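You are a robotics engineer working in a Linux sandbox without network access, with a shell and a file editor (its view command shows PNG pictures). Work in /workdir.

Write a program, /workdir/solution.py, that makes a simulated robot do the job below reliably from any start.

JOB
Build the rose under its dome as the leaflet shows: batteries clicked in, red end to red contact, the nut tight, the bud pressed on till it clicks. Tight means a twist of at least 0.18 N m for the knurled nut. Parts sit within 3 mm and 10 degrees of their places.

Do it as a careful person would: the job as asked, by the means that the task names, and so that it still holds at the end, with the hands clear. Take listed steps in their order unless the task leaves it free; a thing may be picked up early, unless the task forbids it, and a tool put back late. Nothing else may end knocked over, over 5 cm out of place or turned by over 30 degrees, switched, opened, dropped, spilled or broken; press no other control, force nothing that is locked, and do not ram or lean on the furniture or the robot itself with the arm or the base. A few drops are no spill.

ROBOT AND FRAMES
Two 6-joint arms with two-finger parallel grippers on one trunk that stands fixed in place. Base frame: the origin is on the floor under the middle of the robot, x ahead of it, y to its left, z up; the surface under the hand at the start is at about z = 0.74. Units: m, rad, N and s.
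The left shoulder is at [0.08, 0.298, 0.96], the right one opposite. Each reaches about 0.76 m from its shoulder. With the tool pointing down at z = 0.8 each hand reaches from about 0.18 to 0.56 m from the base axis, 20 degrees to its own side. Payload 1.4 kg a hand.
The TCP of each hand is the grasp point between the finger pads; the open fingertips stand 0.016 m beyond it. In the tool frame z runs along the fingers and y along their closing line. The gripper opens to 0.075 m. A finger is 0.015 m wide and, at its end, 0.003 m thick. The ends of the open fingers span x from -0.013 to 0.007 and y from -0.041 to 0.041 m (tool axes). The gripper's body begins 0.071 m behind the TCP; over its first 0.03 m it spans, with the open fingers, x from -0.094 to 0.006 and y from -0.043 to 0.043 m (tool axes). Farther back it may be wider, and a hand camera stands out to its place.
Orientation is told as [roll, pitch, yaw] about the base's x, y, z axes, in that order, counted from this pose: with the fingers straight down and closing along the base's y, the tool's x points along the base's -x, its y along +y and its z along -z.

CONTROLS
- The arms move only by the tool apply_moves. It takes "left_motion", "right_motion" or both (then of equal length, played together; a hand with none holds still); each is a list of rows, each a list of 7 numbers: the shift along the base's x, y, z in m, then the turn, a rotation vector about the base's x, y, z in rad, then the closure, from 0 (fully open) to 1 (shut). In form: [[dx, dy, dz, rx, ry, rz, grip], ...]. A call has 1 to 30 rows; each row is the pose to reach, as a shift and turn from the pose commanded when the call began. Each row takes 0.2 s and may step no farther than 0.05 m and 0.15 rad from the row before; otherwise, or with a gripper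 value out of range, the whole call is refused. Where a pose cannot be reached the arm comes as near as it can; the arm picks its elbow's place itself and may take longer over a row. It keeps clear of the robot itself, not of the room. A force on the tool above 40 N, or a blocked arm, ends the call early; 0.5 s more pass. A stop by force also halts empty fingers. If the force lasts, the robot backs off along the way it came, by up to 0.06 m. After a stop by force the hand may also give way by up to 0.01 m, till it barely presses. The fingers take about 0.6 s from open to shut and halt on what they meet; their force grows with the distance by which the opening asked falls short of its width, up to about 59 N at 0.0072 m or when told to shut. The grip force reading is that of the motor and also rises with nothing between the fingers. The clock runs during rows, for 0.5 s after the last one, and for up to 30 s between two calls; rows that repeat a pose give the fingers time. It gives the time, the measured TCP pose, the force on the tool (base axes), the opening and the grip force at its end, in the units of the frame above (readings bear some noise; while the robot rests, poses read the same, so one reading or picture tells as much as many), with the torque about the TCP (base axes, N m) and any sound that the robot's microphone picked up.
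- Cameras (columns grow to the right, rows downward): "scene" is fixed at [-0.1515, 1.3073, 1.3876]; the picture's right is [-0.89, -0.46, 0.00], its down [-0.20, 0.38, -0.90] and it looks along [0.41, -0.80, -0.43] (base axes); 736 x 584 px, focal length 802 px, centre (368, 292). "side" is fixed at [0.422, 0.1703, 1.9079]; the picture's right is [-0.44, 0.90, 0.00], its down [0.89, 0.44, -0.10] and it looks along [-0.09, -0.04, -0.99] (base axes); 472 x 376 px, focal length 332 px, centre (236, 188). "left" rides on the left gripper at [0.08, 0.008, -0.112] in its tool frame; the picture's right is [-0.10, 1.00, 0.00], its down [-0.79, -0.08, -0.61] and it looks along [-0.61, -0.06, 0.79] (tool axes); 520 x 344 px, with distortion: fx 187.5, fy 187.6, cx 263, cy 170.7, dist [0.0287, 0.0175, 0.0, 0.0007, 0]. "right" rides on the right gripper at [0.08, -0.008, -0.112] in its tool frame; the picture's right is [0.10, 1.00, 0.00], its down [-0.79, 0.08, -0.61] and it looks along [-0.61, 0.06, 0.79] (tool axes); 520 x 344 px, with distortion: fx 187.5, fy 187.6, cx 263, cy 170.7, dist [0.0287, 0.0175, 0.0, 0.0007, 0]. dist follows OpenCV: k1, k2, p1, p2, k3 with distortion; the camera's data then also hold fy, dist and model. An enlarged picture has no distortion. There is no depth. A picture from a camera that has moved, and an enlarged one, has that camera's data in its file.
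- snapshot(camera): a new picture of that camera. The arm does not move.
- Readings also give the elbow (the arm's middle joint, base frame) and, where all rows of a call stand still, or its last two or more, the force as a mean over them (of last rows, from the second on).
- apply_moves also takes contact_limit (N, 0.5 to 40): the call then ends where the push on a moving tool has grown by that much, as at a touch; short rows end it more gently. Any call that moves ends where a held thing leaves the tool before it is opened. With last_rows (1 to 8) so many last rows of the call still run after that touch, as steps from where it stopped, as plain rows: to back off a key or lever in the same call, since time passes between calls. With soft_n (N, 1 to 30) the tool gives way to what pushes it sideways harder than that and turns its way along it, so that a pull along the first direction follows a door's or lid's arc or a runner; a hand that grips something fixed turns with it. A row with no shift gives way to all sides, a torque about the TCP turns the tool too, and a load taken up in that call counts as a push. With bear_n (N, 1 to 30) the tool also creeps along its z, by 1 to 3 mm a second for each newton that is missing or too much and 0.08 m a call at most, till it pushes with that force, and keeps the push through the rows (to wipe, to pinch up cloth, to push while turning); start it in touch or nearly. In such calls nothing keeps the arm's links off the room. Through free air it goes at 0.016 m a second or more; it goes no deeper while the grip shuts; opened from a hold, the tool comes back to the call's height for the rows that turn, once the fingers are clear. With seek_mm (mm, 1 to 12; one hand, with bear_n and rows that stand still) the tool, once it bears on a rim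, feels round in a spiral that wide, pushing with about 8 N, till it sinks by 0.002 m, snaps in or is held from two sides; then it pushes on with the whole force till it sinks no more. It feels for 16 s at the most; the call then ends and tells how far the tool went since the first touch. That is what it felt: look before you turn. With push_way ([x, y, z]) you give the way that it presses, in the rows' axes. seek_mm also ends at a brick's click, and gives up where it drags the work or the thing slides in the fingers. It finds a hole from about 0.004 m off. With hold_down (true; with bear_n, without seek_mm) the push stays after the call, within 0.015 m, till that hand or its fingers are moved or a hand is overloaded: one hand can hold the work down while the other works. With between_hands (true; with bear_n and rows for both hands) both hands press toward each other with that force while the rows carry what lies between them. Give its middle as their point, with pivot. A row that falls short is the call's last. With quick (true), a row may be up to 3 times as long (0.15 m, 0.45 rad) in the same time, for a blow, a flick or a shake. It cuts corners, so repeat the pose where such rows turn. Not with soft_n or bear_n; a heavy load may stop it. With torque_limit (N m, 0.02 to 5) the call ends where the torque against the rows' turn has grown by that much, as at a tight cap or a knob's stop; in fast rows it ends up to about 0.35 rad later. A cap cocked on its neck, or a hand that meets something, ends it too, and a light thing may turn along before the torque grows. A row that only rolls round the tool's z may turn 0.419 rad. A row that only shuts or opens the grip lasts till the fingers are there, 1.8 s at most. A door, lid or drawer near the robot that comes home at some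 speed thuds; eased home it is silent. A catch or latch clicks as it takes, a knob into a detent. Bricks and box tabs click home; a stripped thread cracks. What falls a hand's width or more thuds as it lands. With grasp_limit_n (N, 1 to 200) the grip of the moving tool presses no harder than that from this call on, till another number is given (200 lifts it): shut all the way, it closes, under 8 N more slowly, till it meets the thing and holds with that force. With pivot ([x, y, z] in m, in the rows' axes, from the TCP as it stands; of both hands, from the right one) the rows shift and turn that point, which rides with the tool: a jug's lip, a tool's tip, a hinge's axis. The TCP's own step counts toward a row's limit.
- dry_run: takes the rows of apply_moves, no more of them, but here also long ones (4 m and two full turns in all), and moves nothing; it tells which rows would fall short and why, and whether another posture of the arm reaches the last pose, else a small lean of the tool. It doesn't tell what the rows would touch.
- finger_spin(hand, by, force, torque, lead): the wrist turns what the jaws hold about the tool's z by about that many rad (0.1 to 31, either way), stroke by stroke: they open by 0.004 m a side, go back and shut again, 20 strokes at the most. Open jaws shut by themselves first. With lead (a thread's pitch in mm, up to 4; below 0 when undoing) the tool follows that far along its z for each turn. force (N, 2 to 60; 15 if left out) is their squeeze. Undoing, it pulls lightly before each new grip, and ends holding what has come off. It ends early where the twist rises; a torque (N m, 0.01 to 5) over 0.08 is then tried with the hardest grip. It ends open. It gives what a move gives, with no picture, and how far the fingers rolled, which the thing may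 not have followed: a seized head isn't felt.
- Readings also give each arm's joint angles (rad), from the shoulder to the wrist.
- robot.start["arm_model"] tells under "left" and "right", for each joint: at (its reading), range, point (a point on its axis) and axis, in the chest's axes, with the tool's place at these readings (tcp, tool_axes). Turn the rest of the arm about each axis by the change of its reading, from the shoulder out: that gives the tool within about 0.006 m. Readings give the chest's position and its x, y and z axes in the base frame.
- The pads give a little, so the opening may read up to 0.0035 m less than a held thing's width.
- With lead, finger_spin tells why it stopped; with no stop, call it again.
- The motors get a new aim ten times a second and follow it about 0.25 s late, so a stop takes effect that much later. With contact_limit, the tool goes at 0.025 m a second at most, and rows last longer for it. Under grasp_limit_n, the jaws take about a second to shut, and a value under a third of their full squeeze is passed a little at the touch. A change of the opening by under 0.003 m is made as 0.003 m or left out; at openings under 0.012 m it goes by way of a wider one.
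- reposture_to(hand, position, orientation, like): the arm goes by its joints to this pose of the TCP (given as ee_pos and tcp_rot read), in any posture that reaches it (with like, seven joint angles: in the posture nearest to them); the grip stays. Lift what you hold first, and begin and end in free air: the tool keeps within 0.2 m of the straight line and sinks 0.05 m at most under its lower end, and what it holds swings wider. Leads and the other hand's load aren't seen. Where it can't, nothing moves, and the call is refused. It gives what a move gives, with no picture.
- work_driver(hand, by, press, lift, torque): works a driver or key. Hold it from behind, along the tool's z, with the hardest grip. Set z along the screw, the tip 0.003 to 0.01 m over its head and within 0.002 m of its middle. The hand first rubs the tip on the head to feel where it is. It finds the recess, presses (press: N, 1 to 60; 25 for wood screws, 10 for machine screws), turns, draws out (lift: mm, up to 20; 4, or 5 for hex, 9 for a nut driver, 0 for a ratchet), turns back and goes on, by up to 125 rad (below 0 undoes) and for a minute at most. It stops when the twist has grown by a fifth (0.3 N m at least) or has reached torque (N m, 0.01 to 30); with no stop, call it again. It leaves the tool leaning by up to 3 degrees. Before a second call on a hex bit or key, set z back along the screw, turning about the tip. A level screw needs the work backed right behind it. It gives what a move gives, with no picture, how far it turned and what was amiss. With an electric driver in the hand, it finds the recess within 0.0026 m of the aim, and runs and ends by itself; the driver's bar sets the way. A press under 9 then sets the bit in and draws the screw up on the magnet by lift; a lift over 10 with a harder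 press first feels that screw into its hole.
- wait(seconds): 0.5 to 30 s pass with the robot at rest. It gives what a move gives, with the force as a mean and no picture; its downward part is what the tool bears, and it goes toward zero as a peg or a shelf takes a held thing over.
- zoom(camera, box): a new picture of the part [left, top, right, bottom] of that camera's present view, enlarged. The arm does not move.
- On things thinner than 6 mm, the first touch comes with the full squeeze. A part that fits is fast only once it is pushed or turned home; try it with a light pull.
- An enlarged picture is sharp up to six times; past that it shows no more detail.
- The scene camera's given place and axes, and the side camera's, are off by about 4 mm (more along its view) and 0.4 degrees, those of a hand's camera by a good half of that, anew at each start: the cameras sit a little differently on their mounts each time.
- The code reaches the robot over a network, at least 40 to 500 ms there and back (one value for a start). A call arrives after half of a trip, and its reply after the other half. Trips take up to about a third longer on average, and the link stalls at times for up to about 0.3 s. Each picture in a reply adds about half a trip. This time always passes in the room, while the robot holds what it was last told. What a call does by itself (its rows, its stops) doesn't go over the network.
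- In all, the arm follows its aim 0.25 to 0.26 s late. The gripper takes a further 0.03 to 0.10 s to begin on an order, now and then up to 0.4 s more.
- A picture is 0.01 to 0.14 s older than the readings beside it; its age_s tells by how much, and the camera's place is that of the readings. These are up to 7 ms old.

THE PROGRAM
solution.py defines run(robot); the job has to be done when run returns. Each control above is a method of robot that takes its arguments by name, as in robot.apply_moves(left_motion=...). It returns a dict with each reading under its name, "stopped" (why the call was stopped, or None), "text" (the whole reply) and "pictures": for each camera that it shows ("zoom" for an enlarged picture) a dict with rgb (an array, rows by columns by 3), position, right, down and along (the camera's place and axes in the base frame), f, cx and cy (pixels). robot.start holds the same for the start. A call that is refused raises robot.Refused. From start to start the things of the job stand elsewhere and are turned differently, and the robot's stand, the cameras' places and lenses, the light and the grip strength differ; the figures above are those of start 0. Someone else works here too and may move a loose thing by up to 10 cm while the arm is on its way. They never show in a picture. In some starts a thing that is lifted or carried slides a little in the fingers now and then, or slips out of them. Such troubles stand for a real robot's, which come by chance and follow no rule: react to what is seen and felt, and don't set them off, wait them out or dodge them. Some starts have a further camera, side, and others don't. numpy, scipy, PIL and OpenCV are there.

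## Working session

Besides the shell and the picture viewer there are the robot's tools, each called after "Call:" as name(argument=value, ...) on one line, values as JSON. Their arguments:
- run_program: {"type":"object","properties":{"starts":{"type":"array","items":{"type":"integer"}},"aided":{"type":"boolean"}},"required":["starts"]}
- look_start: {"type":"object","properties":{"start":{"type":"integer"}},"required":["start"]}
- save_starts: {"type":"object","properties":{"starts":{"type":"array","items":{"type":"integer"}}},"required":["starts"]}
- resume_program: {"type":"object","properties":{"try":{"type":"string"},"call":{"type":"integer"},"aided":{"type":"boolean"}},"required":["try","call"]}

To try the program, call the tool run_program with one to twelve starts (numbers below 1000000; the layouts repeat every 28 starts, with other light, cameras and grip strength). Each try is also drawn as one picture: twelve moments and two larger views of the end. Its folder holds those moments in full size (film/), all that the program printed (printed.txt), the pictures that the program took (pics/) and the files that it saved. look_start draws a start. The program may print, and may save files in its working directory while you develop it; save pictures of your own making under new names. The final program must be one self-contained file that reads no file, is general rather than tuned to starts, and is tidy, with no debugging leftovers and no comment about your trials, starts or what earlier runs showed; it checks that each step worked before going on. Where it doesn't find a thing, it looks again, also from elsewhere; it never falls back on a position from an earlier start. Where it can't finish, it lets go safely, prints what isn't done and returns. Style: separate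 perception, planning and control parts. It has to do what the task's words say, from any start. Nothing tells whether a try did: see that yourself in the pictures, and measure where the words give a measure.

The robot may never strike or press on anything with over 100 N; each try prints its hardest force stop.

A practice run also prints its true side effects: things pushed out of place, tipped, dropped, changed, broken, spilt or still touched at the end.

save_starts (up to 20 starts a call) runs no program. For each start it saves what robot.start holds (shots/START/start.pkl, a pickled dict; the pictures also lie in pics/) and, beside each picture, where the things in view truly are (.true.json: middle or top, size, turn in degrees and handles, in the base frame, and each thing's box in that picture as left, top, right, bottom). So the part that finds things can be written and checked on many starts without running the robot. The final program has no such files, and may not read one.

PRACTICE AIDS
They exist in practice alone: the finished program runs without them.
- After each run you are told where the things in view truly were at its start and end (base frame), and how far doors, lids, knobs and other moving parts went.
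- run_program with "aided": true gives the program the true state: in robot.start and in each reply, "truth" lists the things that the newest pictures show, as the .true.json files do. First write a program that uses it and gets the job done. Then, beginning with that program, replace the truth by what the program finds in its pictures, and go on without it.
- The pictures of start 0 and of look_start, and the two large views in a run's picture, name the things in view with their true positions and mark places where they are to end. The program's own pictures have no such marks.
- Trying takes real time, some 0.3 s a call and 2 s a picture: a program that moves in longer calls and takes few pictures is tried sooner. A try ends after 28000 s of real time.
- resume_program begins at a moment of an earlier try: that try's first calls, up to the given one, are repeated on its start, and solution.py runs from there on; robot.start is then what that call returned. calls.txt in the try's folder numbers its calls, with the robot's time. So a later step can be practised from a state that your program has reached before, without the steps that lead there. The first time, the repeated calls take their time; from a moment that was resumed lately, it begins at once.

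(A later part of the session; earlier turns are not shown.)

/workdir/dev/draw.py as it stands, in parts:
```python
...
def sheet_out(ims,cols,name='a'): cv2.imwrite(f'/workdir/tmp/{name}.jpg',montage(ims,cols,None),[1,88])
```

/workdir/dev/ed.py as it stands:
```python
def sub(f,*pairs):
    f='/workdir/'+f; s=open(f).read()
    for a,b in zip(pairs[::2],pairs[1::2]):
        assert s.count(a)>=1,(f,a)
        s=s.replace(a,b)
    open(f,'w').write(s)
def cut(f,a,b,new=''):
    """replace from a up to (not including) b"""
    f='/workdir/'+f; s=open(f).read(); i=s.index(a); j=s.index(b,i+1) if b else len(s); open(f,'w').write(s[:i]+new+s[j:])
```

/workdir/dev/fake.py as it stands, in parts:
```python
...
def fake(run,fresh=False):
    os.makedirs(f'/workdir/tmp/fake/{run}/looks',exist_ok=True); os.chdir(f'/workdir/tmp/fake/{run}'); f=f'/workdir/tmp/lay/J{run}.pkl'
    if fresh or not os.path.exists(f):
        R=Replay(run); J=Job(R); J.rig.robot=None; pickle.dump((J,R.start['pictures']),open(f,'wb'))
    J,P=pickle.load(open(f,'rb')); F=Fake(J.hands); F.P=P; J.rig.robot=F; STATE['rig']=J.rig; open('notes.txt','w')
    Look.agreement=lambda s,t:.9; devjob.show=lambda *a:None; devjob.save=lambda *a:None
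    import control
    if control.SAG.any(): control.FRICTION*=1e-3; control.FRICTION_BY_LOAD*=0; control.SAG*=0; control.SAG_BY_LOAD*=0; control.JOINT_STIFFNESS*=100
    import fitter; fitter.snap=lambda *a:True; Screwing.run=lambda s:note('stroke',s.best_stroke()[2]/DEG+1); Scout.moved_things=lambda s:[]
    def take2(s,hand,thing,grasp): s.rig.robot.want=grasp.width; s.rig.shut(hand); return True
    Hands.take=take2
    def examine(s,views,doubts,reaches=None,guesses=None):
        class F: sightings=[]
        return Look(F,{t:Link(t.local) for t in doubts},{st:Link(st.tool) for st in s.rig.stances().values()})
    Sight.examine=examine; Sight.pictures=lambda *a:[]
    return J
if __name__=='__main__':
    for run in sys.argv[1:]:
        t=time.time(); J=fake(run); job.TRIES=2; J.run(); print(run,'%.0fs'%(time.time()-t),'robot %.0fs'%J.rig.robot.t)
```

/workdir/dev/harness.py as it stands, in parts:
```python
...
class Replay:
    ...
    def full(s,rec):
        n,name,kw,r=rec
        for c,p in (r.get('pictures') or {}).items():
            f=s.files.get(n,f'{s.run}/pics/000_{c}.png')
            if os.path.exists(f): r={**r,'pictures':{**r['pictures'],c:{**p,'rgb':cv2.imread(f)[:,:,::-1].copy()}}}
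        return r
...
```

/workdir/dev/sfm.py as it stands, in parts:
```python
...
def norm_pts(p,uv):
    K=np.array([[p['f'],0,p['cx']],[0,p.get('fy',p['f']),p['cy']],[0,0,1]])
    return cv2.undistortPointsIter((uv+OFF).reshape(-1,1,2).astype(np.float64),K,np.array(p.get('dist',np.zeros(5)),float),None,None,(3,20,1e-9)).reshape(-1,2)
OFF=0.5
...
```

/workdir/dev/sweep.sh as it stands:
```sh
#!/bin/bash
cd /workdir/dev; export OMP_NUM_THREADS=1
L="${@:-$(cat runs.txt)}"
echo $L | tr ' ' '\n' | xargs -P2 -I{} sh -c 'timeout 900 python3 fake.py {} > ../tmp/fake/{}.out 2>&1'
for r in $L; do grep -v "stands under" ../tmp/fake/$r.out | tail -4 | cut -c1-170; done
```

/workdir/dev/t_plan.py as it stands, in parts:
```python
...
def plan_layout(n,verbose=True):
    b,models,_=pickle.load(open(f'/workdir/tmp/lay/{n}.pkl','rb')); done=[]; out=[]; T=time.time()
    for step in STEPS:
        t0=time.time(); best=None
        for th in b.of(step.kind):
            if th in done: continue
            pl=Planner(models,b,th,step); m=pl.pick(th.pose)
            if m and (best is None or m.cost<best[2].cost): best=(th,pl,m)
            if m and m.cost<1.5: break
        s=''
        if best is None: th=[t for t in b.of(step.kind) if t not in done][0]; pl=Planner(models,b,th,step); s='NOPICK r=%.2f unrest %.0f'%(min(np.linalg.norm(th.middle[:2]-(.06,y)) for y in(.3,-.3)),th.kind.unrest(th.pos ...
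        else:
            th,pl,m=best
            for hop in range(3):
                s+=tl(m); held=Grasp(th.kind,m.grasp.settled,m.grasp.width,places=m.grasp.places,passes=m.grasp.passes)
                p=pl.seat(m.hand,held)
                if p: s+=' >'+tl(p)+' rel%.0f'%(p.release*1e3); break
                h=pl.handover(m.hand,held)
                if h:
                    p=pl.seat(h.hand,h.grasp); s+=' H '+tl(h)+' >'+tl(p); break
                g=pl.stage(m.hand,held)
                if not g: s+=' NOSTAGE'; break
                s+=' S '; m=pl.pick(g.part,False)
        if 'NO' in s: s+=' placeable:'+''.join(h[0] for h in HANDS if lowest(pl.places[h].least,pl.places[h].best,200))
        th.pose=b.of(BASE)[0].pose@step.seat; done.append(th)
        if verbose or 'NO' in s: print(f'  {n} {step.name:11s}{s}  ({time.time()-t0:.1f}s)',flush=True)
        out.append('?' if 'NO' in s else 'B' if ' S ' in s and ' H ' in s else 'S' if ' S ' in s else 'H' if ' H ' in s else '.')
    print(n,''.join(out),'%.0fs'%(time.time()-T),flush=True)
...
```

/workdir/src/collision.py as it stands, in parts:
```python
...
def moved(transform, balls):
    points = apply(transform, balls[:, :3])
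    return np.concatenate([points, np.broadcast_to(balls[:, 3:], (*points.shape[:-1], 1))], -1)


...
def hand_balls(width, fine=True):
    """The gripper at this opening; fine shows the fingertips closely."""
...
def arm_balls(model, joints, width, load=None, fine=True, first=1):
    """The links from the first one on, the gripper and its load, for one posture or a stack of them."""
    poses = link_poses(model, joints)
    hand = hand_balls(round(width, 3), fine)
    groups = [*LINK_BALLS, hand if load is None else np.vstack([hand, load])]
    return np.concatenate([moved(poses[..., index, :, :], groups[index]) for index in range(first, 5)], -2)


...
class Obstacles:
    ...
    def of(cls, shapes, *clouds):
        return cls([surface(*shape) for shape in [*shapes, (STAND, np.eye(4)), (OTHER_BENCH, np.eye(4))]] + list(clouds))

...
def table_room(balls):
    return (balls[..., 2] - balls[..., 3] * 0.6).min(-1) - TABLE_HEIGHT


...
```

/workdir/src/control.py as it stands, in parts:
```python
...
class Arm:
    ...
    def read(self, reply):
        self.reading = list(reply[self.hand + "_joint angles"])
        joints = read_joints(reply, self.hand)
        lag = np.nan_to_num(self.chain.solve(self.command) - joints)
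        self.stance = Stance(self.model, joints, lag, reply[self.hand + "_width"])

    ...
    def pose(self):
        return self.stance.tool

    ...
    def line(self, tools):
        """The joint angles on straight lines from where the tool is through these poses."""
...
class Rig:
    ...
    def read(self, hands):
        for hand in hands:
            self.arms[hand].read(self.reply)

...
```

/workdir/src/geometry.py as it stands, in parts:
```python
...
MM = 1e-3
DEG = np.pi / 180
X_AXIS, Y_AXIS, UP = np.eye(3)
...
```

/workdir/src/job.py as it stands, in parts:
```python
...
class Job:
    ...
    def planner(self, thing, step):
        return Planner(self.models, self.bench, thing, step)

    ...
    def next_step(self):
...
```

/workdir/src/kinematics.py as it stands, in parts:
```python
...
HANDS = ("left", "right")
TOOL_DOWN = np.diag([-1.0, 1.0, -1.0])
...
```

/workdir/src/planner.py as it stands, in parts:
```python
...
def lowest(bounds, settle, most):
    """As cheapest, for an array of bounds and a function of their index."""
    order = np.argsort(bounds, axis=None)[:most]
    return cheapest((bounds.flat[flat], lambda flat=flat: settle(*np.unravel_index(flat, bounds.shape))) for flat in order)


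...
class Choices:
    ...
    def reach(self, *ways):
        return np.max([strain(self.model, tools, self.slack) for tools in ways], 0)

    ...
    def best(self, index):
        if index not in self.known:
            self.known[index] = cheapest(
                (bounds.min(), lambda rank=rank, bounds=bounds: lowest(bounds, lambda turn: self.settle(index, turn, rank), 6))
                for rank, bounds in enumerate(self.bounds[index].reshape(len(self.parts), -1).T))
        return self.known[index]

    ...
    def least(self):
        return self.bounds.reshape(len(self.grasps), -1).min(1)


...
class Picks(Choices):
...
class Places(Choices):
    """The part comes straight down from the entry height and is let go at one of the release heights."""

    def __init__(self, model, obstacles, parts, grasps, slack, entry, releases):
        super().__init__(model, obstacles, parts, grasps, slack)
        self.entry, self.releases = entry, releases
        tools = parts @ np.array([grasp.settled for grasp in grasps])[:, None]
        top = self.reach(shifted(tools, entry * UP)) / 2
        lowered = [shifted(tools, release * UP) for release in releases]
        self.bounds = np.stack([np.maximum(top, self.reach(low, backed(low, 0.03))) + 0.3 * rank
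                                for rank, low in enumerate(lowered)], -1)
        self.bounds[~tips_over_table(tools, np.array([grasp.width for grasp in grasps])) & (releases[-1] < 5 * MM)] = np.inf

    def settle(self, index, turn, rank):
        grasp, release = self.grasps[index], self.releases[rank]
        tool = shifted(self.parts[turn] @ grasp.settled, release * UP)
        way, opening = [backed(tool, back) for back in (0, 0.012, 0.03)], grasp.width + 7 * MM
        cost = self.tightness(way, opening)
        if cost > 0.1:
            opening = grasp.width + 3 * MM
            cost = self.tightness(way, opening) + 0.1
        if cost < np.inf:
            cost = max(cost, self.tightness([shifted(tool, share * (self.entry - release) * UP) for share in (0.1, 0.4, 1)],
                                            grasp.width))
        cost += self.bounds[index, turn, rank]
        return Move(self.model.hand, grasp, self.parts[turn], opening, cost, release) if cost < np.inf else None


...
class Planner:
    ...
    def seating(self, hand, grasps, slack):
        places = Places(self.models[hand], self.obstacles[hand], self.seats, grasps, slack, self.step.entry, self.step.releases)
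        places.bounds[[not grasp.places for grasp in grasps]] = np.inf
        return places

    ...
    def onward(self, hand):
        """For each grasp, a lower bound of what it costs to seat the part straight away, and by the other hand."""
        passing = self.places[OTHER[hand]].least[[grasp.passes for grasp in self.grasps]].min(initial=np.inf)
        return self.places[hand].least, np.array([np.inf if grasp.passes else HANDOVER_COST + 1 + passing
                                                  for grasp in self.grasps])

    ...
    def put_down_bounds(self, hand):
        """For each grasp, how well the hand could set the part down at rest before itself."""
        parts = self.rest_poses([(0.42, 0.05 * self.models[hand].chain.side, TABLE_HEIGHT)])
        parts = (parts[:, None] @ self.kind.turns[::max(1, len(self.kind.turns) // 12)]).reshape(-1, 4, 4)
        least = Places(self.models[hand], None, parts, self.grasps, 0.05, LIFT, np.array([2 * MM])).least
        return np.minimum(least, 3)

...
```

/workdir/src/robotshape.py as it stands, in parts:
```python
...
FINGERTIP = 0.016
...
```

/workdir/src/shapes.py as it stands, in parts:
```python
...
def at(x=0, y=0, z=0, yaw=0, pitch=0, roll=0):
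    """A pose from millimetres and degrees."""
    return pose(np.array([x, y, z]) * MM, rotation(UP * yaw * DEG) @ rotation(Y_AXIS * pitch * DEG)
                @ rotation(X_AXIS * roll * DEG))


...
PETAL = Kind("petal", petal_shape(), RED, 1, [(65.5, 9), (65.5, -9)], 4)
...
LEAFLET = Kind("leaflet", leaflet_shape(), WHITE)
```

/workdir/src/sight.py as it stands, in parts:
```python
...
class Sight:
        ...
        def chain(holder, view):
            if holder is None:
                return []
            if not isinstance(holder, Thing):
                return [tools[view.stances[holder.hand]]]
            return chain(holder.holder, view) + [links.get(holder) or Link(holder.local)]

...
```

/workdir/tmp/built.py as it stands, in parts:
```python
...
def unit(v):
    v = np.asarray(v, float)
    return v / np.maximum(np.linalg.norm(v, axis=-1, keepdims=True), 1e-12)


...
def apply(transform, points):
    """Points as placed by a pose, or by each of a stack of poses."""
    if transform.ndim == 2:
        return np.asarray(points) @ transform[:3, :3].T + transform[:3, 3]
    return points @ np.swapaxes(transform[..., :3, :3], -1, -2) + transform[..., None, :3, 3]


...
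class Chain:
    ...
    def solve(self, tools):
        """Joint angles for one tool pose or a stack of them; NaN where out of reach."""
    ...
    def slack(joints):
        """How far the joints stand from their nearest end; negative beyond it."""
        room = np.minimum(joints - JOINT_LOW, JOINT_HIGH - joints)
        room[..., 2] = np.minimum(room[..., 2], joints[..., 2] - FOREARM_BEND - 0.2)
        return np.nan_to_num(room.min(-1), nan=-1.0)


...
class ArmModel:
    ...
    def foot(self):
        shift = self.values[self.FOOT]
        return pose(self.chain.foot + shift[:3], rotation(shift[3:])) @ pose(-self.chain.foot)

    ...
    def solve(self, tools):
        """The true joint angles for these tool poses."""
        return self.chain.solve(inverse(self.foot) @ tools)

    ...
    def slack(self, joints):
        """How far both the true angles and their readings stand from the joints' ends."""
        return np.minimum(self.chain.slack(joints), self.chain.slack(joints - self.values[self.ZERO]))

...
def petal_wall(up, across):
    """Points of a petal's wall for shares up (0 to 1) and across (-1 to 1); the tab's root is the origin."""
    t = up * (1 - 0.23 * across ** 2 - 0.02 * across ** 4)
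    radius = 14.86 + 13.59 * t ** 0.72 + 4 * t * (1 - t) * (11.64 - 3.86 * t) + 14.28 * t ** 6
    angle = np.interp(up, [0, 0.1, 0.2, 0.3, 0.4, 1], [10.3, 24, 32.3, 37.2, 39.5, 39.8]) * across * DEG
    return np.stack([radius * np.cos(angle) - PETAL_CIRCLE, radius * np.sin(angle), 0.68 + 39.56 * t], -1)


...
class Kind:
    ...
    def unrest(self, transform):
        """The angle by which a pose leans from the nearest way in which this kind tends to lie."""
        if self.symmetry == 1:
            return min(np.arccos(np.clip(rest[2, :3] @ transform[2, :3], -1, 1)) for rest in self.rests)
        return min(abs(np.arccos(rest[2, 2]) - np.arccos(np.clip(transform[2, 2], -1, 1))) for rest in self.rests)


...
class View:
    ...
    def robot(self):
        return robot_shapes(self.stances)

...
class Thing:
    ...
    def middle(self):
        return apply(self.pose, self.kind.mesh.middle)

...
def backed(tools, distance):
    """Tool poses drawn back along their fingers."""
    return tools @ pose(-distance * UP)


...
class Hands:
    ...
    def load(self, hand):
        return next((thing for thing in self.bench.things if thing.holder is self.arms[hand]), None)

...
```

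```bash
cd /workdir; export OMP_NUM_THREADS=1; cat > dev/why.py <<'E'
"""why.py RUN: where the dry run got stuck"""
from fake import *
def plan_view(J,size=300,centre=(.45,0),half=.45,mark=()):
    im=np.full((size,size,3),235,np.uint8); k=size/2/half; tris=[]
    C={RED:(40,40,200),GREEN:(40,140,40),BROWN:(30,60,110),WOOD:(120,180,210),BRASS:(0,190,220),PINK:(180,130,240),DARK:(30,30,30),WHITE:(255,255,255),GLASS:(230,220,200)}
    for t in J.bench.things:
        m=t.kind.mesh; P=apply(t.pose,m.points)
        for f,c in zip(m.faces,m.colours):
            p=P[f]; n=unit(np.cross(p[1]-p[0],p[2]-p[0])+1e-15); tris.append((p[:,2].mean(),p,tuple(float(x)*(.55+.45*abs(n[2])) for x in C.get(c,(128,128,128)))))
    px=lambda p:np.round(np.stack([size/2-k*(p[...,1]-centre[1]),size/2-k*(p[...,0]-centre[0])],-1)*8).astype(np.int32)
    for z,p,c in sorted(tris,key=lambda t:t[0]): cv2.fillConvexPoly(im,px(p),c,cv2.LINE_AA,3)
    for t in mark: cv2.circle(im,tuple(px(t.middle)),int(8*k*.04),(255,0,255),1,cv2.LINE_AA,3)
    return im
def stuck(run):
    J=pickle.load(open(f'/workdir/tmp/fake/{run}/stuck.pkl','rb')); return J,J.next_step()
if __name__=='__main__':
    ims=[]
    for run in sys.argv[1:]:
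        J,step=stuck(run); T=[t for t in J.bench.of(step.kind) if not isinstance(t.holder,Thing)]
        for t in T:
            pl=J.planner(t,step); s=''
            for h in HANDS:
                P=Picks(J.models[h],pl.obstacles[h],t.pose@t.kind.turns,pl.grasps,0.05); ok=np.flatnonzero(P.least<np.inf); good=[i for i in ok[np.argsort(P.least[ok])][:400] if P.best(i)]
                d,p=pl.onward(h); s+=f' | {h} r={np.linalg.norm(t.middle[:2]-J.models[h].chain.foot[:2]):.2f} reach {len(ok)} free {len(good)} direct {sum(d[good]<np.inf)} pass {sum(p[good]<np.inf)} down {sum(pl.put_down_bounds(h)[good]<3)} seat {bool(lowest(pl.places[h].least,pl.places[h].best,60))}'
            print(run[4:],step.name,t.middle.round(2),'unrest %.0f'%(t.kind.unrest(t.pose)/DEG),s,flush=True)
            im=plan_view(J,300,t.middle[:2],.12,[t]); cv2.putText(im,run[4:],(3,14),0,.45,(0,0,0),1); ims.append(im)
    sheet_out(ims[:20],5)
E
python3 - <<'E'
import sys; sys.path.insert(0,'/workdir/dev')
from ed import *
sub('dev/fake.py',"job.TRIES=2; J.run(); print(run,'%.0fs'%(time.time()-t),'robot %.0fs'%J.rig.robot.t)","job.TRIES=2; J.run(); print(run,'%.0fs'%(time.time()-t),'robot %.0fs'%J.rig.robot.t); J.rig.robot=None; pickle.dump(J,open('stuck.pkl','wb'))")
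sub('dev/sweep.sh',"tail -4 | cut -c1-170","grep -v 'Not done' | uniq | tail -4 | cut -c1-120")
sub('src/planner.py',"self.reach(low, backed(low, 0.03))) + 0.3 * rank\n","self.reach(low, backed(low, 0.03))) + early * rank\n",
"slack, entry, releases):","slack, entry, releases, early=0.3):",
"        places = Places(self.models[hand], self.obstacles[hand], self.seats, grasps, slack, self.step.entry, self.step.releases)","        step = self.step\n        places = Places(self.models[hand], self.obstacles[hand], self.seats, grasps, slack, step.entry, step.releases,\n                        1.2 if step.clicks else 0.3)",
'''"""The part comes straight down from the entry height and is let go at one of the release heights."""''','''"""The part comes straight down from the entry height and is let go at one of the release heights, each dearer by early."""''')
E
timeout 570 dev/sweep.sh
```

```text
front petal: no hand can pick up the petal
011_start0 23s robot 356s
011_start1 45s robot 621s
024_start2 37s robot 529s
left petal: no hand can pick up the petal
012_start3 21s robot 361s
left petal: no hand can pick up the petal
024_start4 24s robot 337s
left petal: no hand can seat the left petal
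025_start5 114s robot 429s
back petal: no hand can pick up the petal
025_start6 28s robot 242s
back petal: no hand can pick up the petal
012_start7 31s robot 423s
012_start8 35s robot 573s
front petal: no hand can pick up the petal
026_start9 25s robot 300s
right leaf: no hand can pick up the leaf
026_start10 19s robot 199s
front petal: no hand can pick up the petal
012_start11 24s robot 336s
back battery: the battery is not to be found
027_start13 30s robot 393s
front petal: no hand can pick up the petal
012_start14 34s robot 409s
front battery: no hand can pick up the battery
012_start15 7s robot 35s
back battery: the battery is not to be found
027_start16 30s robot 392s
027_start17 50s robot 590s
front petal: no hand can pick up the petal
027_start18 19s robot 260s
left leaf: no hand can seat the left leaf
028_start19 61s robot 377s
bud: no hand can pick up the bud
028_start20 26s robot 459s
left petal: no hand can pick up the petal
028_start21 30s robot 369s
right leaf: no hand can pick up the leaf
028_start22 13s robot 174s
029_start23 31s robot 597s
front battery: no hand can pick up the battery
029_start24 6s robot 38s
right petal: no hand can pick up the petal
029_start25 20s robot 350s
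029_start26 41s robot 545s
```

```bash
cd /workdir/dev; export OMP_NUM_THREADS=1; timeout 500 python3 why.py 011_start0 012_start3 024_start4 025_start6 012_start7 026_start9 026_start10 012_start11 012_start14 012_start15 027_start18 028_start20 028_start21 028_start22 029_start24 029_start25 2>&1 | cut -c1-220
```

```text
start0 front petal [0.62 0.53 0.74] unrest 7  | left r=0.60 reach 2 free 0 direct 0 pass 0 down 0 seat True | right r=1.00 reach 0 free 0 direct 0 pass 0 down 0 seat True
start3 left petal [0.72 0.04 0.74] unrest 5  | left r=0.70 reach 0 free 0 direct 0 pass 0 down 0 seat True | right r=0.74 reach 0 free 0 direct 0 pass 0 down 0 seat True
start4 left petal [0.72 0.06 0.74] unrest 5  | left r=0.70 reach 0 free 0 direct 0 pass 0 down 0 seat True | right r=0.75 reach 0 free 0 direct 0 pass 0 down 0 seat True
start6 back petal [0.72 0.26 0.74] unrest 4  | left r=0.66 reach 1 free 0 direct 0 pass 0 down 0 seat True | right r=0.87 reach 0 free 0 direct 0 pass 0 down 0 seat True
start6 back petal [0.75 0.03 0.74] unrest 5  | left r=0.74 reach 0 free 0 direct 0 pass 0 down 0 seat True | right r=0.76 reach 0 free 0 direct 0 pass 0 down 0 seat True
start6 back petal [0.76 0.16 0.74] unrest 5  | left r=0.72 reach 0 free 0 direct 0 pass 0 down 0 seat True | right r=0.84 reach 0 free 0 direct 0 pass 0 down 0 seat True
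start6 back petal [ 0.53 -0.21  0.74] unrest 5  | left r=0.69 reach 2 free 0 direct 0 pass 0 down 0 seat True | right r=0.48 reach 195 free 5 direct 0 pass 5 down 5 seat True
start7 back petal [0.75 0.43 0.74] unrest 4  | left r=0.70 reach 0 free 0 direct 0 pass 0 down 0 seat True | right r=1.00 reach 0 free 0 direct 0 pass 0 down 0 seat True
start9 front petal [0.61 0.05 0.74] unrest 4  | left r=0.61 reach 20 free 0 direct 0 pass 0 down 0 seat False | right r=0.65 reach 6 free 0 direct 0 pass 0 down 0 seat True
start9 front petal [ 0.69 -0.05  0.74] unrest 6  | left r=0.72 reach 0 free 0 direct 0 pass 0 down 0 seat False | right r=0.68 reach 0 free 0 direct 0 pass 0 down 0 seat True
start9 front petal [ 0.26 -0.23  0.74] unrest 6  | left r=0.57 reach 68 free 0 direct 0 pass 0 down 0 seat False | right r=0.21 reach 209 free 4 direct 0 pass 0 down 4 seat True
start10 right leaf [0.33 0.07 0.75] unrest 15  | left r=0.35 reach 130 free 0 direct 0 pass 0 down 0 seat True | right r=0.46 reach 142 free 0 direct 0 pass 0 down 0 seat True
start11 front petal [0.79 0.28 0.74] unrest 5  | left r=0.73 reach 0 free 0 direct 0 pass 0 down 0 seat True | right r=0.93 reach 0 free 0 direct 0 pass 0 down 0 seat True
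start11 front petal [0.6  0.02 0.74] unrest 5  | left r=0.61 reach 42 free 0 direct 0 pass 0 down 0 seat True | right r=0.63 reach 8 free 0 direct 0 pass 0 down 0 seat True
start14 front petal [0.74 0.28 0.74] unrest 5  | left r=0.68 reach 0 free 0 direct 0 pass 0 down 0 seat True | right r=0.89 reach 0 free 0 direct 0 pass 0 down 0 seat True
start15 front battery [ 0.4  -0.27  0.76] unrest 2  | left r=0.66 reach 12 free 0 direct 0 pass 0 down 0 seat True | right r=0.34 reach 21 free 0 direct 0 pass 0 down 0 seat True
start18 front petal [ 0.67 -0.15  0.74] unrest 5  | left r=0.75 reach 0 free 0 direct 0 pass 0 down 0 seat True | right r=0.63 reach 12 free 0 direct 0 pass 0 down 0 seat True
start18 front petal [0.6  0.05 0.74] unrest 5  | left r=0.60 reach 11 free 0 direct 0 pass 0 down 0 seat True | right r=0.65 reach 4 free 0 direct 0 pass 0 down 0 seat True
start18 front petal [0.64 0.17 0.74] unrest 4  | left r=0.59 reach 28 free 0 direct 0 pass 0 down 0 seat True | right r=0.75 reach 0 free 0 direct 0 pass 0 down 0 seat True
start20 bud [0.61 0.09 0.75] unrest 3  | left r=0.59 reach 11 free 0 direct 0 pass 0 down 0 seat True | right r=0.68 reach 0 free 0 direct 0 pass 0 down 0 seat True
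start21 left petal [0.5  0.2  0.74] unrest 6  | left r=0.45 reach 81 free 0 direct 0 pass 0 down 0 seat False | right r=0.66 reach 0 free 0 direct 0 pass 0 down 0 seat True
start22 right leaf [0.64 0.09 0.75] unrest 1  | left r=0.62 reach 0 free 0 direct 0 pass 0 down 0 seat True | right r=0.70 reach 2 free 0 direct 0 pass 0 down 0 seat True
start24 front battery [ 0.62 -0.39  0.75] unrest 0  | left r=0.89 reach 0 free 0 direct 0 pass 0 down 0 seat True | right r=0.56 reach 4 free 0 direct 0 pass 0 down 0 seat True
start25 right petal [ 0.69 -0.06  0.74] unrest 5  | left r=0.73 reach 0 free 0 direct 0 pass 0 down 0 seat True | right r=0.67 reach 3 free 0 direct 0 pass 0 down 0 seat True
```

View /workdir/tmp/a.jpg

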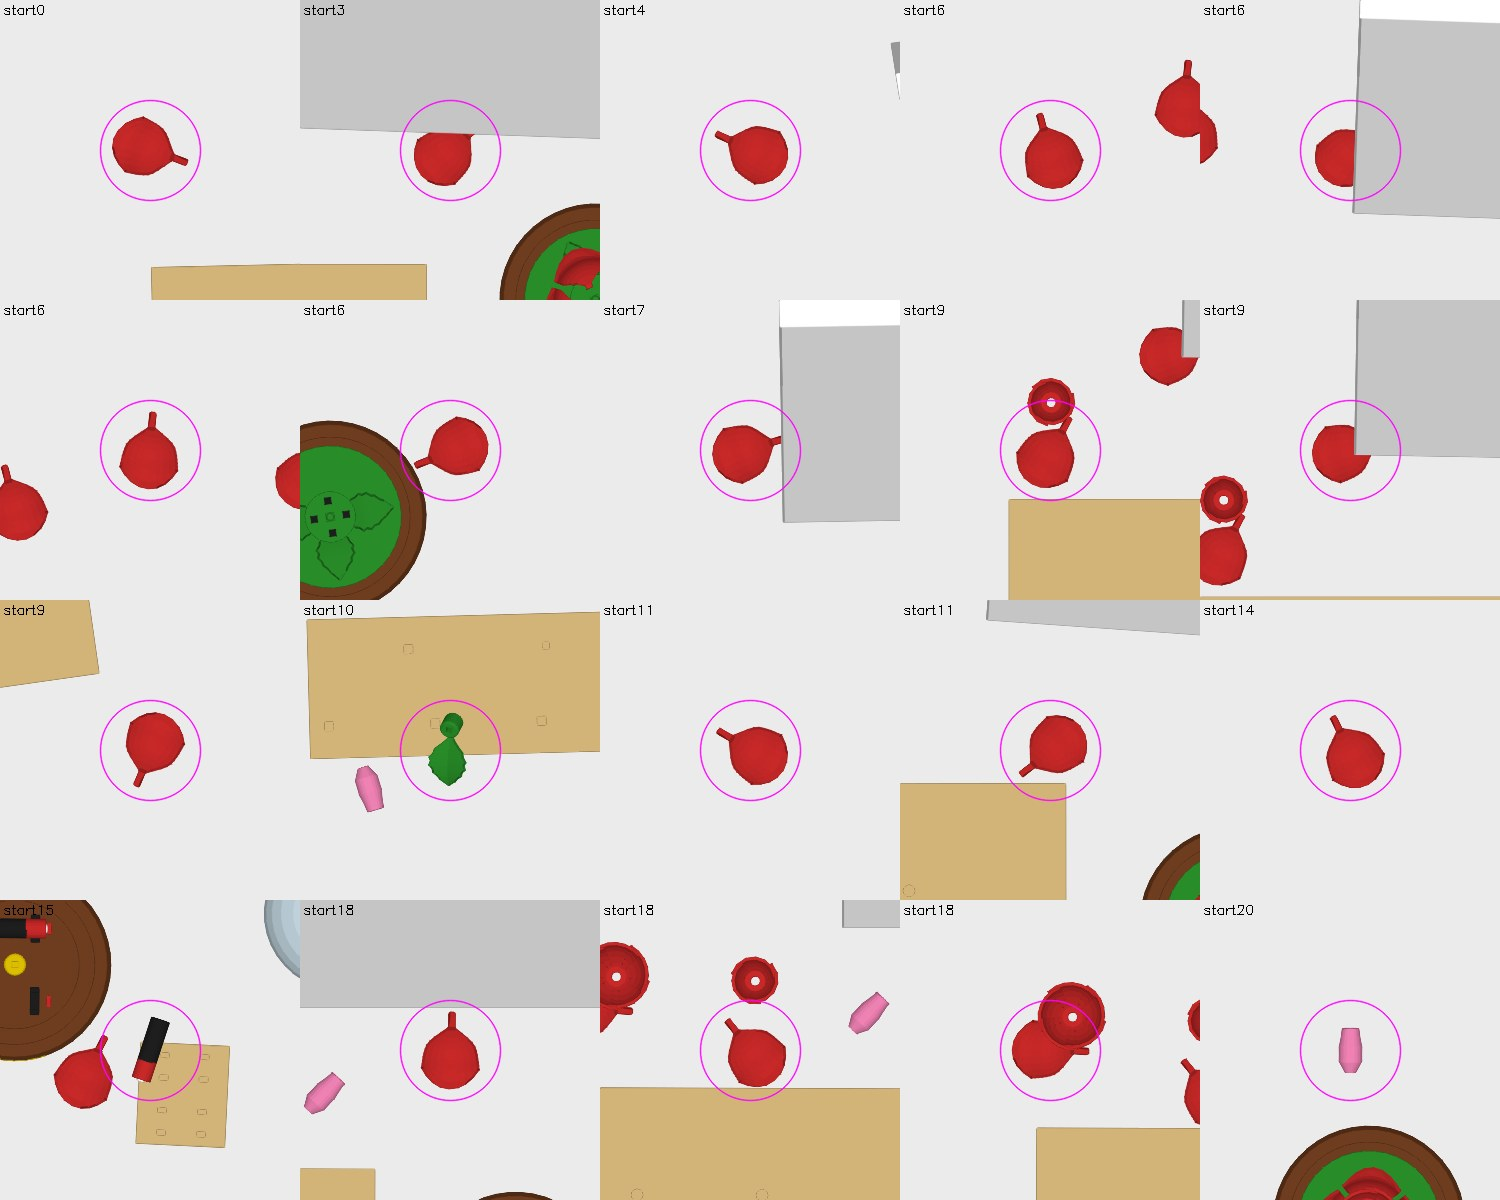

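```bash
cd /workdir/dev; export OMP_NUM_THREADS=1; cat > t.py <<'E'
from why import *
ims=[]
for run in open('runs.txt').read().split()[:12]:
    J,_=pickle.load(open(f'/workdir/tmp/lay/J{run}.pkl','rb')); im=plan_view(J,420,(.52,.05),.62)[90:330]; cv2.putText(im,run[4:],(3,14),0,.45,(0,0,0),1); ims.append(im)
cv2.imwrite('/workdir/tmp/b.jpg',np.vstack([np.hstack(ims[i:i+3]) for i in range(0,12,3)]))
E
python3 t.py; cat ../src/kinematics.py | sed -n 8,100p
```

```text
HANDS = ("left", "right")
TOOL_DOWN = np.diag([-1.0, 1.0, -1.0])
SHOULDER_HEIGHT = 0.96
UPPER_ARM, FOREARM = 0.264, np.hypot(0.245, 0.06)
FOREARM_BEND = np.arctan2(0.06, 0.245)
WRIST_LINK = 0.074
WRIST_IN_TOOL = np.array([-0.044, 0.0, -0.1663])
JOINT_LOW = np.array([-2.583, -1.536, 0.035, -1.536, 0.035, -2.059])
JOINT_HIGH = np.array([3.019, 2.059, 3.054, 1.536, 3.107, 2.059])
JOINT_HOME = np.array([0, 0, 0.5, 0.5, 0.5, 0]) * np.pi


class Chain:
    """Forward and closed-form inverse kinematics of one arm."""

    def __init__(self, hand):
        self.side = side = 1.0 if hand == "left" else -1.0
        self.foot = np.array([0.06, 0.3 * side, SHOULDER_HEIGHT])
        self.points = self.foot + np.array([[0, 0, 0], [0.02, 0, 0], [0.02, 0, 0.264], [0.265, 0, 0.324],
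                                            [0.265, 0, 0.25], [0.265, 0, 0.2147]])
        self.axes = np.array([[0, 0, -side], [0, 1, 0], [0, 1, 0], [0, 1, 0], [side, 0, 0], [0, 0, side]], float)
        self.tool = pose(self.foot + [0.221, 0, 0.0837], TOOL_DOWN)
        self.twists = np.zeros((6, 4, 4))
        self.twists[:, :3, :3] = [skew(axis) for axis in self.axes]
        self.twists[:, :3, 3] = np.cross(self.points, self.axes)

    def carried(self, joints):
        """How each link has moved from the home posture, for one posture or a stack of them."""
        angles = (np.asarray(joints) - JOINT_HOME)[..., None, None]
        moves = np.eye(4) + np.sin(angles) * self.twists + (1 - np.cos(angles)) * (self.twists @ self.twists)
        for i in range(1, 6):
            moves[..., i, :, :] = moves[..., i - 1, :, :] @ moves[..., i, :, :]
        return moves

    def links(self, joints):
        """Joint points, joint axes and the tool pose."""
        moves = self.carried(joints)
        points = (moves[:, :3, :3] @ self.points[..., None])[..., 0] + moves[:, :3, 3]
        return points, (moves[:, :3, :3] @ self.axes[..., None])[..., 0], moves[5] @ self.tool

    def forward(self, joints):
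        return self.carried(joints)[..., 5, :, :] @ self.tool

    def jacobian(self, joints, point=None):
        points, axes, tool = self.links(joints)
        point = tool[:3, 3] if point is None else point
        return np.vstack([np.cross(axes, point - points).T, axes.T])

    def solve(self, tools):
        """Joint angles for one tool pose or a stack of them; NaN where out of reach."""
        tools = np.asarray(tools)
        x, z = tools[..., :3, 0], tools[..., :3, 2]
        wrist = tools[..., :3, 3] + tools[..., :3, :3] @ WRIST_IN_TOOL - self.foot
        heading = np.arctan2(wrist[..., 1], wrist[..., 0])
        zero = np.zeros_like(heading)
        ahead = np.stack([np.cos(heading), np.sin(heading), zero], -1)
        across = np.stack([-np.sin(heading), np.cos(heading), zero], -1)
        pitch = np.arctan2(-z[..., 2], (z * ahead).sum(-1))
        pitch = wrap(pitch - np.pi / 2) + np.pi / 2
        swing = np.arcsin(np.clip((z * across).sum(-1), -1, 1))
        top = np.sin(pitch)[..., None] * ahead + np.cos(pitch)[..., None] * UP
        roll = np.arctan2((np.cross(top, -x) * -z).sum(-1), (top * -x).sum(-1))
        out = np.hypot(wrist[..., 0], wrist[..., 1]) - 0.02 - WRIST_LINK * np.cos(pitch)
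        high = wrist[..., 2] + WRIST_LINK * np.sin(pitch)
        with np.errstate(invalid="ignore"):
            elbow = np.arccos((out ** 2 + high ** 2 - UPPER_ARM ** 2 - FOREARM ** 2) / (2 * UPPER_ARM * FOREARM))
        lean = np.arctan2(out, high) - np.arctan2(FOREARM * np.sin(elbow), UPPER_ARM + FOREARM * np.cos(elbow))
        elbow = elbow + FOREARM_BEND
        return np.stack([-self.side * heading, lean, elbow, pitch + np.pi / 2 - lean - elbow,
                         np.pi / 2 + self.side * swing, self.side * roll], -1)

    @staticmethod
    def slack(joints):
        """How far the joints stand from their nearest end; negative beyond it."""
        room = np.minimum(joints - JOINT_LOW, JOINT_HIGH - joints)
        room[..., 2] = np.minimum(room[..., 2], joints[..., 2] - FOREARM_BEND - 0.2)
        return np.nan_to_num(room.min(-1), nan=-1.0)


CHAINS = {hand: Chain(hand) for hand in HANDS}


def read_tool(reply, hand):
    matrix = Rotation.from_euler("xyz", reply[hand + "_tcp_rot"]).as_matrix() @ TOOL_DOWN
    return pose(reply[hand + "_ee_pos"], matrix)


def read_joints(reply, hand):
    """The joint readings, steadied by the tool's reading."""
    joints = np.delete(np.array(reply[hand + "_joint angles"], float), 2)
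    slopes = CHAINS[hand].jacobian(joints)
    miss = difference(read_tool(reply, hand), CHAINS[hand].forward(joints))
    return joints + slopes.T @ np.linalg.solve(slopes @ slopes.T + spread(0.45, 1.45), miss)
```

View /workdir/tmp/b.jpg

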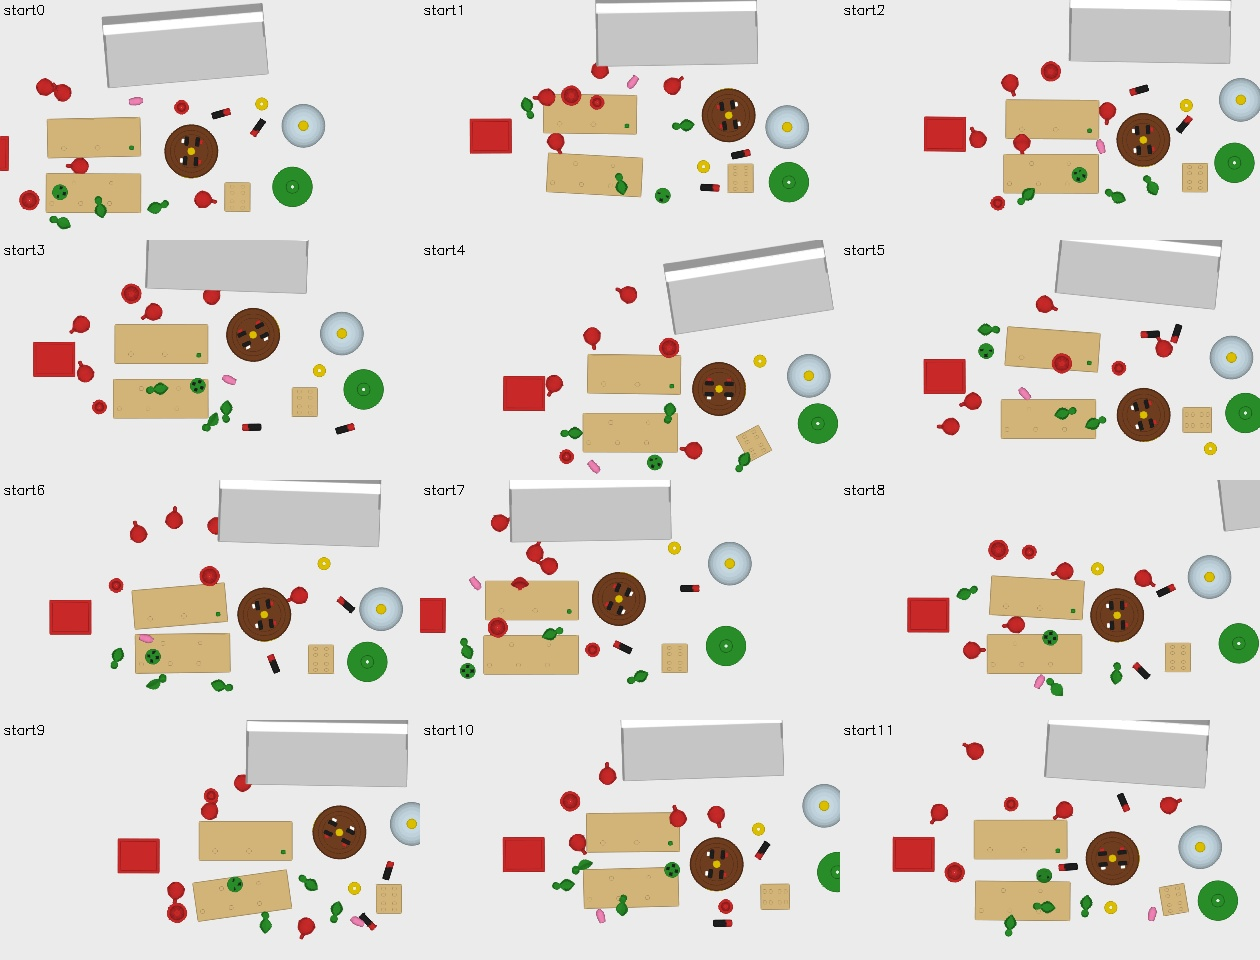

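```bash
cd /workdir; ls shots | head -30 | tr '\n' ' '; python3 - <<'E'
import json,glob
f=sorted(glob.glob('/workdir/shots/3/**/*.true.json',recursive=True))
print(f)
d=json.load(open([x for x in f if 'scene' in x][0]))
for t in (d if isinstance(d,list) else d.get('things',d)): print({k:v for k,v in t.items() if k not in('box',)})
E
```

```text
0 1 10 11 12 13 14 15 16 17 18 19 2 20 21 22 23 24 25 26 27 3 4 5 6 7 8 9 ['/workdir/shots/3/pics/000_left.true.json', '/workdir/shots/3/pics/000_right.true.json', '/workdir/shots/3/pics/000_scene.true.json', '/workdir/shots/3/pics/000_side.true.json']
{'name': 'dome base', 'centre': [0.598, -0.074, 0.767], 'size': [0.152, 0.152, 0.054], 'yaw': 26.0, 'tilt': 0, 'foot_top_z': [0.74, 0.794]}
{'name': 'battery cover', 'centre': [0.438, -0.398, 0.747], 'size': [0.112, 0.112, 0.014], 'yaw': 121.0, 'tilt': 0, 'foot_top_z': [0.74, 0.754]}
{'name': 'rose stem', 'centre': [0.538, 0.085, 0.799], 'size': [0.006, 0.006, 0.112], 'yaw': -90.0, 'tilt': 0, 'foot_top_z': [0.743, 0.855]}
{'name': 'rose leaf', 'centre': [0.374, 0.003, 0.745], 'size': [0.057, 0.03, 0.022], 'yaw': -7.0, 'tilt': 24, 'foot_top_z': [0.722, 0.768]}
{'name': 'rose leaf', 'centre': [0.344, 0.051, 0.745], 'size': [0.057, 0.03, 0.022], 'yaw': -27.0, 'tilt': 46, 'foot_top_z': [0.719, 0.772]}
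{'name': 'rose leaf', 'centre': [0.439, 0.207, 0.757], 'size': [0.057, 0.03, 0.022], 'yaw': -83.0, 'tilt': 21, 'foot_top_z': [0.735, 0.778]}
{'name': 'rose calyx', 'centre': [0.449, 0.088, 0.761], 'size': [0.039, 0.039, 0.019], 'yaw': -126.0, 'tilt': 0, 'foot_top_z': [0.752, 0.771]}
{'name': 'outer petal', 'centre': [0.625, 0.436, 0.744], 'size': [0.031, 0.045, 0.053], 'yaw': -61.0, 'tilt': 66, 'foot_top_z': [0.718, 0.771]}
{'name': 'outer petal', 'centre': [0.491, 0.421, 0.744], 'size': [0.031, 0.045, 0.053], 'yaw': -147.0, 'tilt': 66, 'foot_top_z': [0.718, 0.771]}
{'name': 'outer petal', 'centre': [0.661, 0.225, 0.744], 'size': [0.031, 0.045, 0.053], 'yaw': -70.0, 'tilt': 66, 'foot_top_z': [0.718, 0.771]}
{'name': 'outer petal', 'centre': [0.717, 0.041, 0.744], 'size': [0.031, 0.045, 0.053], 'yaw': 139.0, 'tilt': 66, 'foot_top_z': [0.718, 0.771]}
{'name': 'large petal ring', 'centre': [0.719, 0.283, 0.76], 'size': [0.053, 0.053, 0.04], 'yaw': 57.0, 'tilt': 0, 'foot_top_z': [0.74, 0.78]}
{'name': 'small petal ring', 'centre': [0.386, 0.377, 0.757], 'size': [0.037, 0.037, 0.035], 'yaw': -147.0, 'tilt': 0, 'foot_top_z': [0.74, 0.775]}
{'name': 'clear dome', 'centre': [0.602, -0.335, 0.831], 'size': [0.122, 0.122, 0.182], 'yaw': 95.0, 'tilt': 0, 'foot_top_z': [0.74, 0.922]}
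{'name': 'battery', 'centre': [0.327, -0.069, 0.747], 'size': [0.05, 0.014, 0.014], 'yaw': 91.0, 'tilt': 0, 'foot_top_z': [0.74, 0.754]}
{'name': 'battery', 'centre': [0.323, -0.344, 0.747], 'size': [0.05, 0.014, 0.014], 'yaw': -75.0, 'tilt': 0, 'foot_top_z': [0.74, 0.754]}
```

```bash
cd /workdir/dev; export OMP_NUM_THREADS=1; sed -n 8,60p ../src/robotshape.py; cat > t.py <<'E'
from why import *
J,_=pickle.load(open(f'/workdir/tmp/lay/J012_start3.pkl','rb')); M=J.models['left']
print('rows: tilt; columns: roll; entries: farthest r (cm) at table level, opening 10 mm')
rolls=range(0,121,15); print('   ',*['%3d'%r for r in rolls])
for tilt in range(30,90,5):
    out=[]
    for roll in rolls:
        R=at(pitch=-tilt)@pose(matrix=TOOL_DOWN)@at(yaw=roll); b=moved(R,hand_balls(.01)); tip=apply(R,FINGERTIP*UP); low=b[:,2]-.6*b[:,3]-tip[2]
        rs=np.arange(.4,.85,.005); T=np.array([pose(np.array([.06+r,.3,.746])-tip)@R for r in rs]); q=M.solve(T); ok=M.slack(q)>.05
        if ok.any(): ok&=table_room(arm_balls(M,np.nan_to_num(q),.01))>-.0025
        out.append('%3.0f'%(rs[ok].max()*100) if ok.any() else '  .')
    print('%3d'%tilt,*out)
rest=PETAL.rests[0]
for rest in (at(pitch=65.5),PETAL.rests[0]):
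  z0=apply(rest,PETAL.mesh.points)[:,2].min()
  print('rim heights side',[(u,[round((apply(rest,petal_wall(u,s)*MM)[2]-z0)*1e3,1) for s in(1,-1)]) for u in (.1,.2,.3,.4,.5,.6,.7,.8,.9,1)])
  print('top',[round(float(apply(rest,petal_wall(1.,a)*MM)[2]-z0)*1e3,1) for a in np.linspace(-1,1,9)],'mid',[round(float(apply(rest,petal_wall(u,0.)*MM)[2]-z0)*1e3,1) for u in np.linspace(0,1,11)],'tab',(apply(rest,np.array([(0,0,-12),(0,0,0)])*MM)[:,2]-z0)*1e3)
ims=[]
for run in ('012_start3','025_start6','026_start9','027_start18'):
    R=Replay(run); J2=None
    im=R.start['pictures']['scene']; J,_=pickle.load(open(f'/workdir/tmp/lay/J{run}.pkl','rb')); L=J.bench.of(LEAFLET)[0]
    rgb=im['rgb'][:,:,::-1].copy(); P=apply(L.pose,L.kind.mesh.points)-im['position']; px=np.stack([P@im['right'],P@im['down']],1)/(P@im['along'])[:,None]*im['f']+(im['cx'],im['cy'])
    for a,b in itertools.chain(*[[(k+i,k+(i+1)%5) for i in range(5)] for k in (0,5)],[(i,i+5) for i in range(5)]): cv2.line(rgb,tuple(px[a].astype(int)),tuple(px[b].astype(int)),(255,255,0),1,cv2.LINE_AA)
    c=px[:10].mean(0).astype(int); x0,y0=np.clip(c-(170,130),0,(736-340,584-280)); ims.append(cv2.resize(rgb[y0:y0+280,x0:x0+340],None,fx=2,fy=2,interpolation=cv2.INTER_CUBIC))
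cv2.imwrite('/workdir/tmp/b.jpg',np.vstack([np.hstack(ims[:2]),np.hstack(ims[2:])]))
E
python3 t.py | sed 's/np.float64//g'
```

```text
# ----------------------------------------------------------------------------
# The robot's own shape.
# ----------------------------------------------------------------------------
FULL_OPENING = 0.075
FINGERTIP = 0.016


def finger_rings(gap):
    """Sections of the finger on the tool's +y side, this many millimetres from the middle."""
    levels = [(16, -4.4, 1.6), (14.5, -5.6, 3.2), (0, -18.6, 6), (-10, -27.4, 7.7), (-20, -36.4, 11.3),
              (-33, -48.1, 17), (-43, -60.9, 21.1), (-50, -74.5, 23.9), (-55, -92, 25.4), (-62, -94, 25)]
    return np.array([[(6.2, (16 - z) * 0.05, z), (6.2, outer, z), (back, outer, z), (back, (16 - z) * 0.05, z)]
                     for z, back, outer in levels]) + (0, gap, 0)


PALM = Mesh(block((-95, -44, -90), (7, 44, -62), DARK), block((-95, -16, -111), (-74, 16, -90), DARK),
            rod(30, -200, -90, DARK).at(at(-44)), block((-15, -5, -131), (80, 5, -119), DARK),
            block((-12, -13, 0), (12, 13, 26), DARK).at(at(80, 0, -113, pitch=142)))
ARM_LINKS = [Mesh(rod(48, -105, 45, DARK)),
             Mesh(rod(42, 0, 264, UNKNOWN), rod(42, -48, 48, DARK).at(at(z=264, roll=90))),
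             Mesh(rod(38, 30, 245, UNKNOWN).at(at(z=60, pitch=90)), rod(40, 0, 70, DARK).at(at(15, pitch=20)),
                  rod(36, -42, 42, DARK).at(at(245, 0, 60, roll=90))),
             Mesh(rod(33, 38, 105, DARK).at(at(z=-74, pitch=90)), block((-30, -34, -50), (62, 34, 0), DARK))]
STAND = Mesh(block((-85, -435, 790), (165, 435, 856), DARK), rod(30, 850, 1700, DARK).at(at(-45)))


@lru_cache(64)
def fingers_shape(width):
    return Mesh(*[capped(finger_rings(width / 2 / MM) * (1, side, 1), DARK) for side in (1, -1)])


def link_poses(model, joints):
    """The poses of the arm's links up to the wrist, then of the tool, at these true joint angles."""
    ends = np.array([pose(point) for point in model.chain.points[:5]] + [model.chain.tool])
    return (model.foot @ model.chain.carried(joints) @ ends)[..., [0, 1, 2, 3, 5], :, :]


def robot_shapes(stances, fingers=True):
    """The robot's meshes with their poses."""
    placed = [(STAND, np.eye(4))]
    for stance in stances.values():
        poses = link_poses(stance.model, stance.true_joints)
        placed += [*zip([*ARM_LINKS, PALM], poses), *[(fingers_shape(stance.width), poses[-1])] * fingers]
    return placed
rows: tilt; columns: roll; entries: farthest r (cm) at table level, opening 10 mm
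      0  15  30  45  60  75  90 105 120
 30  61  61  61  62  63  64  65  66  50
 35  63  63  64  64  65  66  67  67  49
 40  65  65  66  66  67  67  68  69  48
 45  67  67  67  68  68  69  70  71   .
 50  69  69  69  69  70  71  71  72   .
 55   .   .  71  71  71  72  72   .   .
 60   .   .   .  72  73  73  73   .   .
 65   .   .   .   .   .   .   .   .   .
 70   .   .   .   .   .   .   .   .   .
 75   .   .   .   .   .   .   .   .   .
 80   .   .   .   .   .   .   .   .   .
 85   .   .   .   .   .   .   .   .   .
rim heights side [(0.1, [(7.6), (7.6)]), (0.2, [(7.1), (7.1)]), (0.3, [(7.2), (7.2)]), (0.4, [(7.4), (7.4)]), (0.5, [(7.4), (7.4)]), (0.6, [(7.7), (7.7)]), (0.7, [(8.4), (8.4)]), (0.8, [(9.2), (9.2)]), (0.9, [(10.1), (10.1)]), (1, [(10.9), (10.9)])]
top [10.9, 8.1, 4.7, 1.7, 0.6, 1.7, 4.7, 8.1, 10.9] mid [9.6, 5.2, 2.6, 1.3, 0.9, 1.2, 2.1, 3.1, 3.8, 3.3, 0.6] tab [ 5.9889 10.9652]
rim heights side [(0.1, [(8.8), (6.4)]), (0.2, [(9.0), (5.3)]), (0.3, [(9.6), (4.9)]), (0.4, [(10.1), (4.8)]), (0.5, [(10.3), (4.6)]), (0.6, [(10.8), (4.9)]), (0.7, [(11.5), (5.4)]), (0.8, [(12.4), (6.2)]), (0.9, [(13.3), (7.1)]), (1, [(14.2), (7.8)])]
top [7.8, 5.6, 3.0, 1.0, 0.9, 3.0, 6.8, 10.9, 14.2] mid [9.5, 5.2, 2.7, 1.4, 1.0, 1.4, 2.3, 3.3, 4.0, 3.5, 0.9] tab [ 5.9447 10.921 ]
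```

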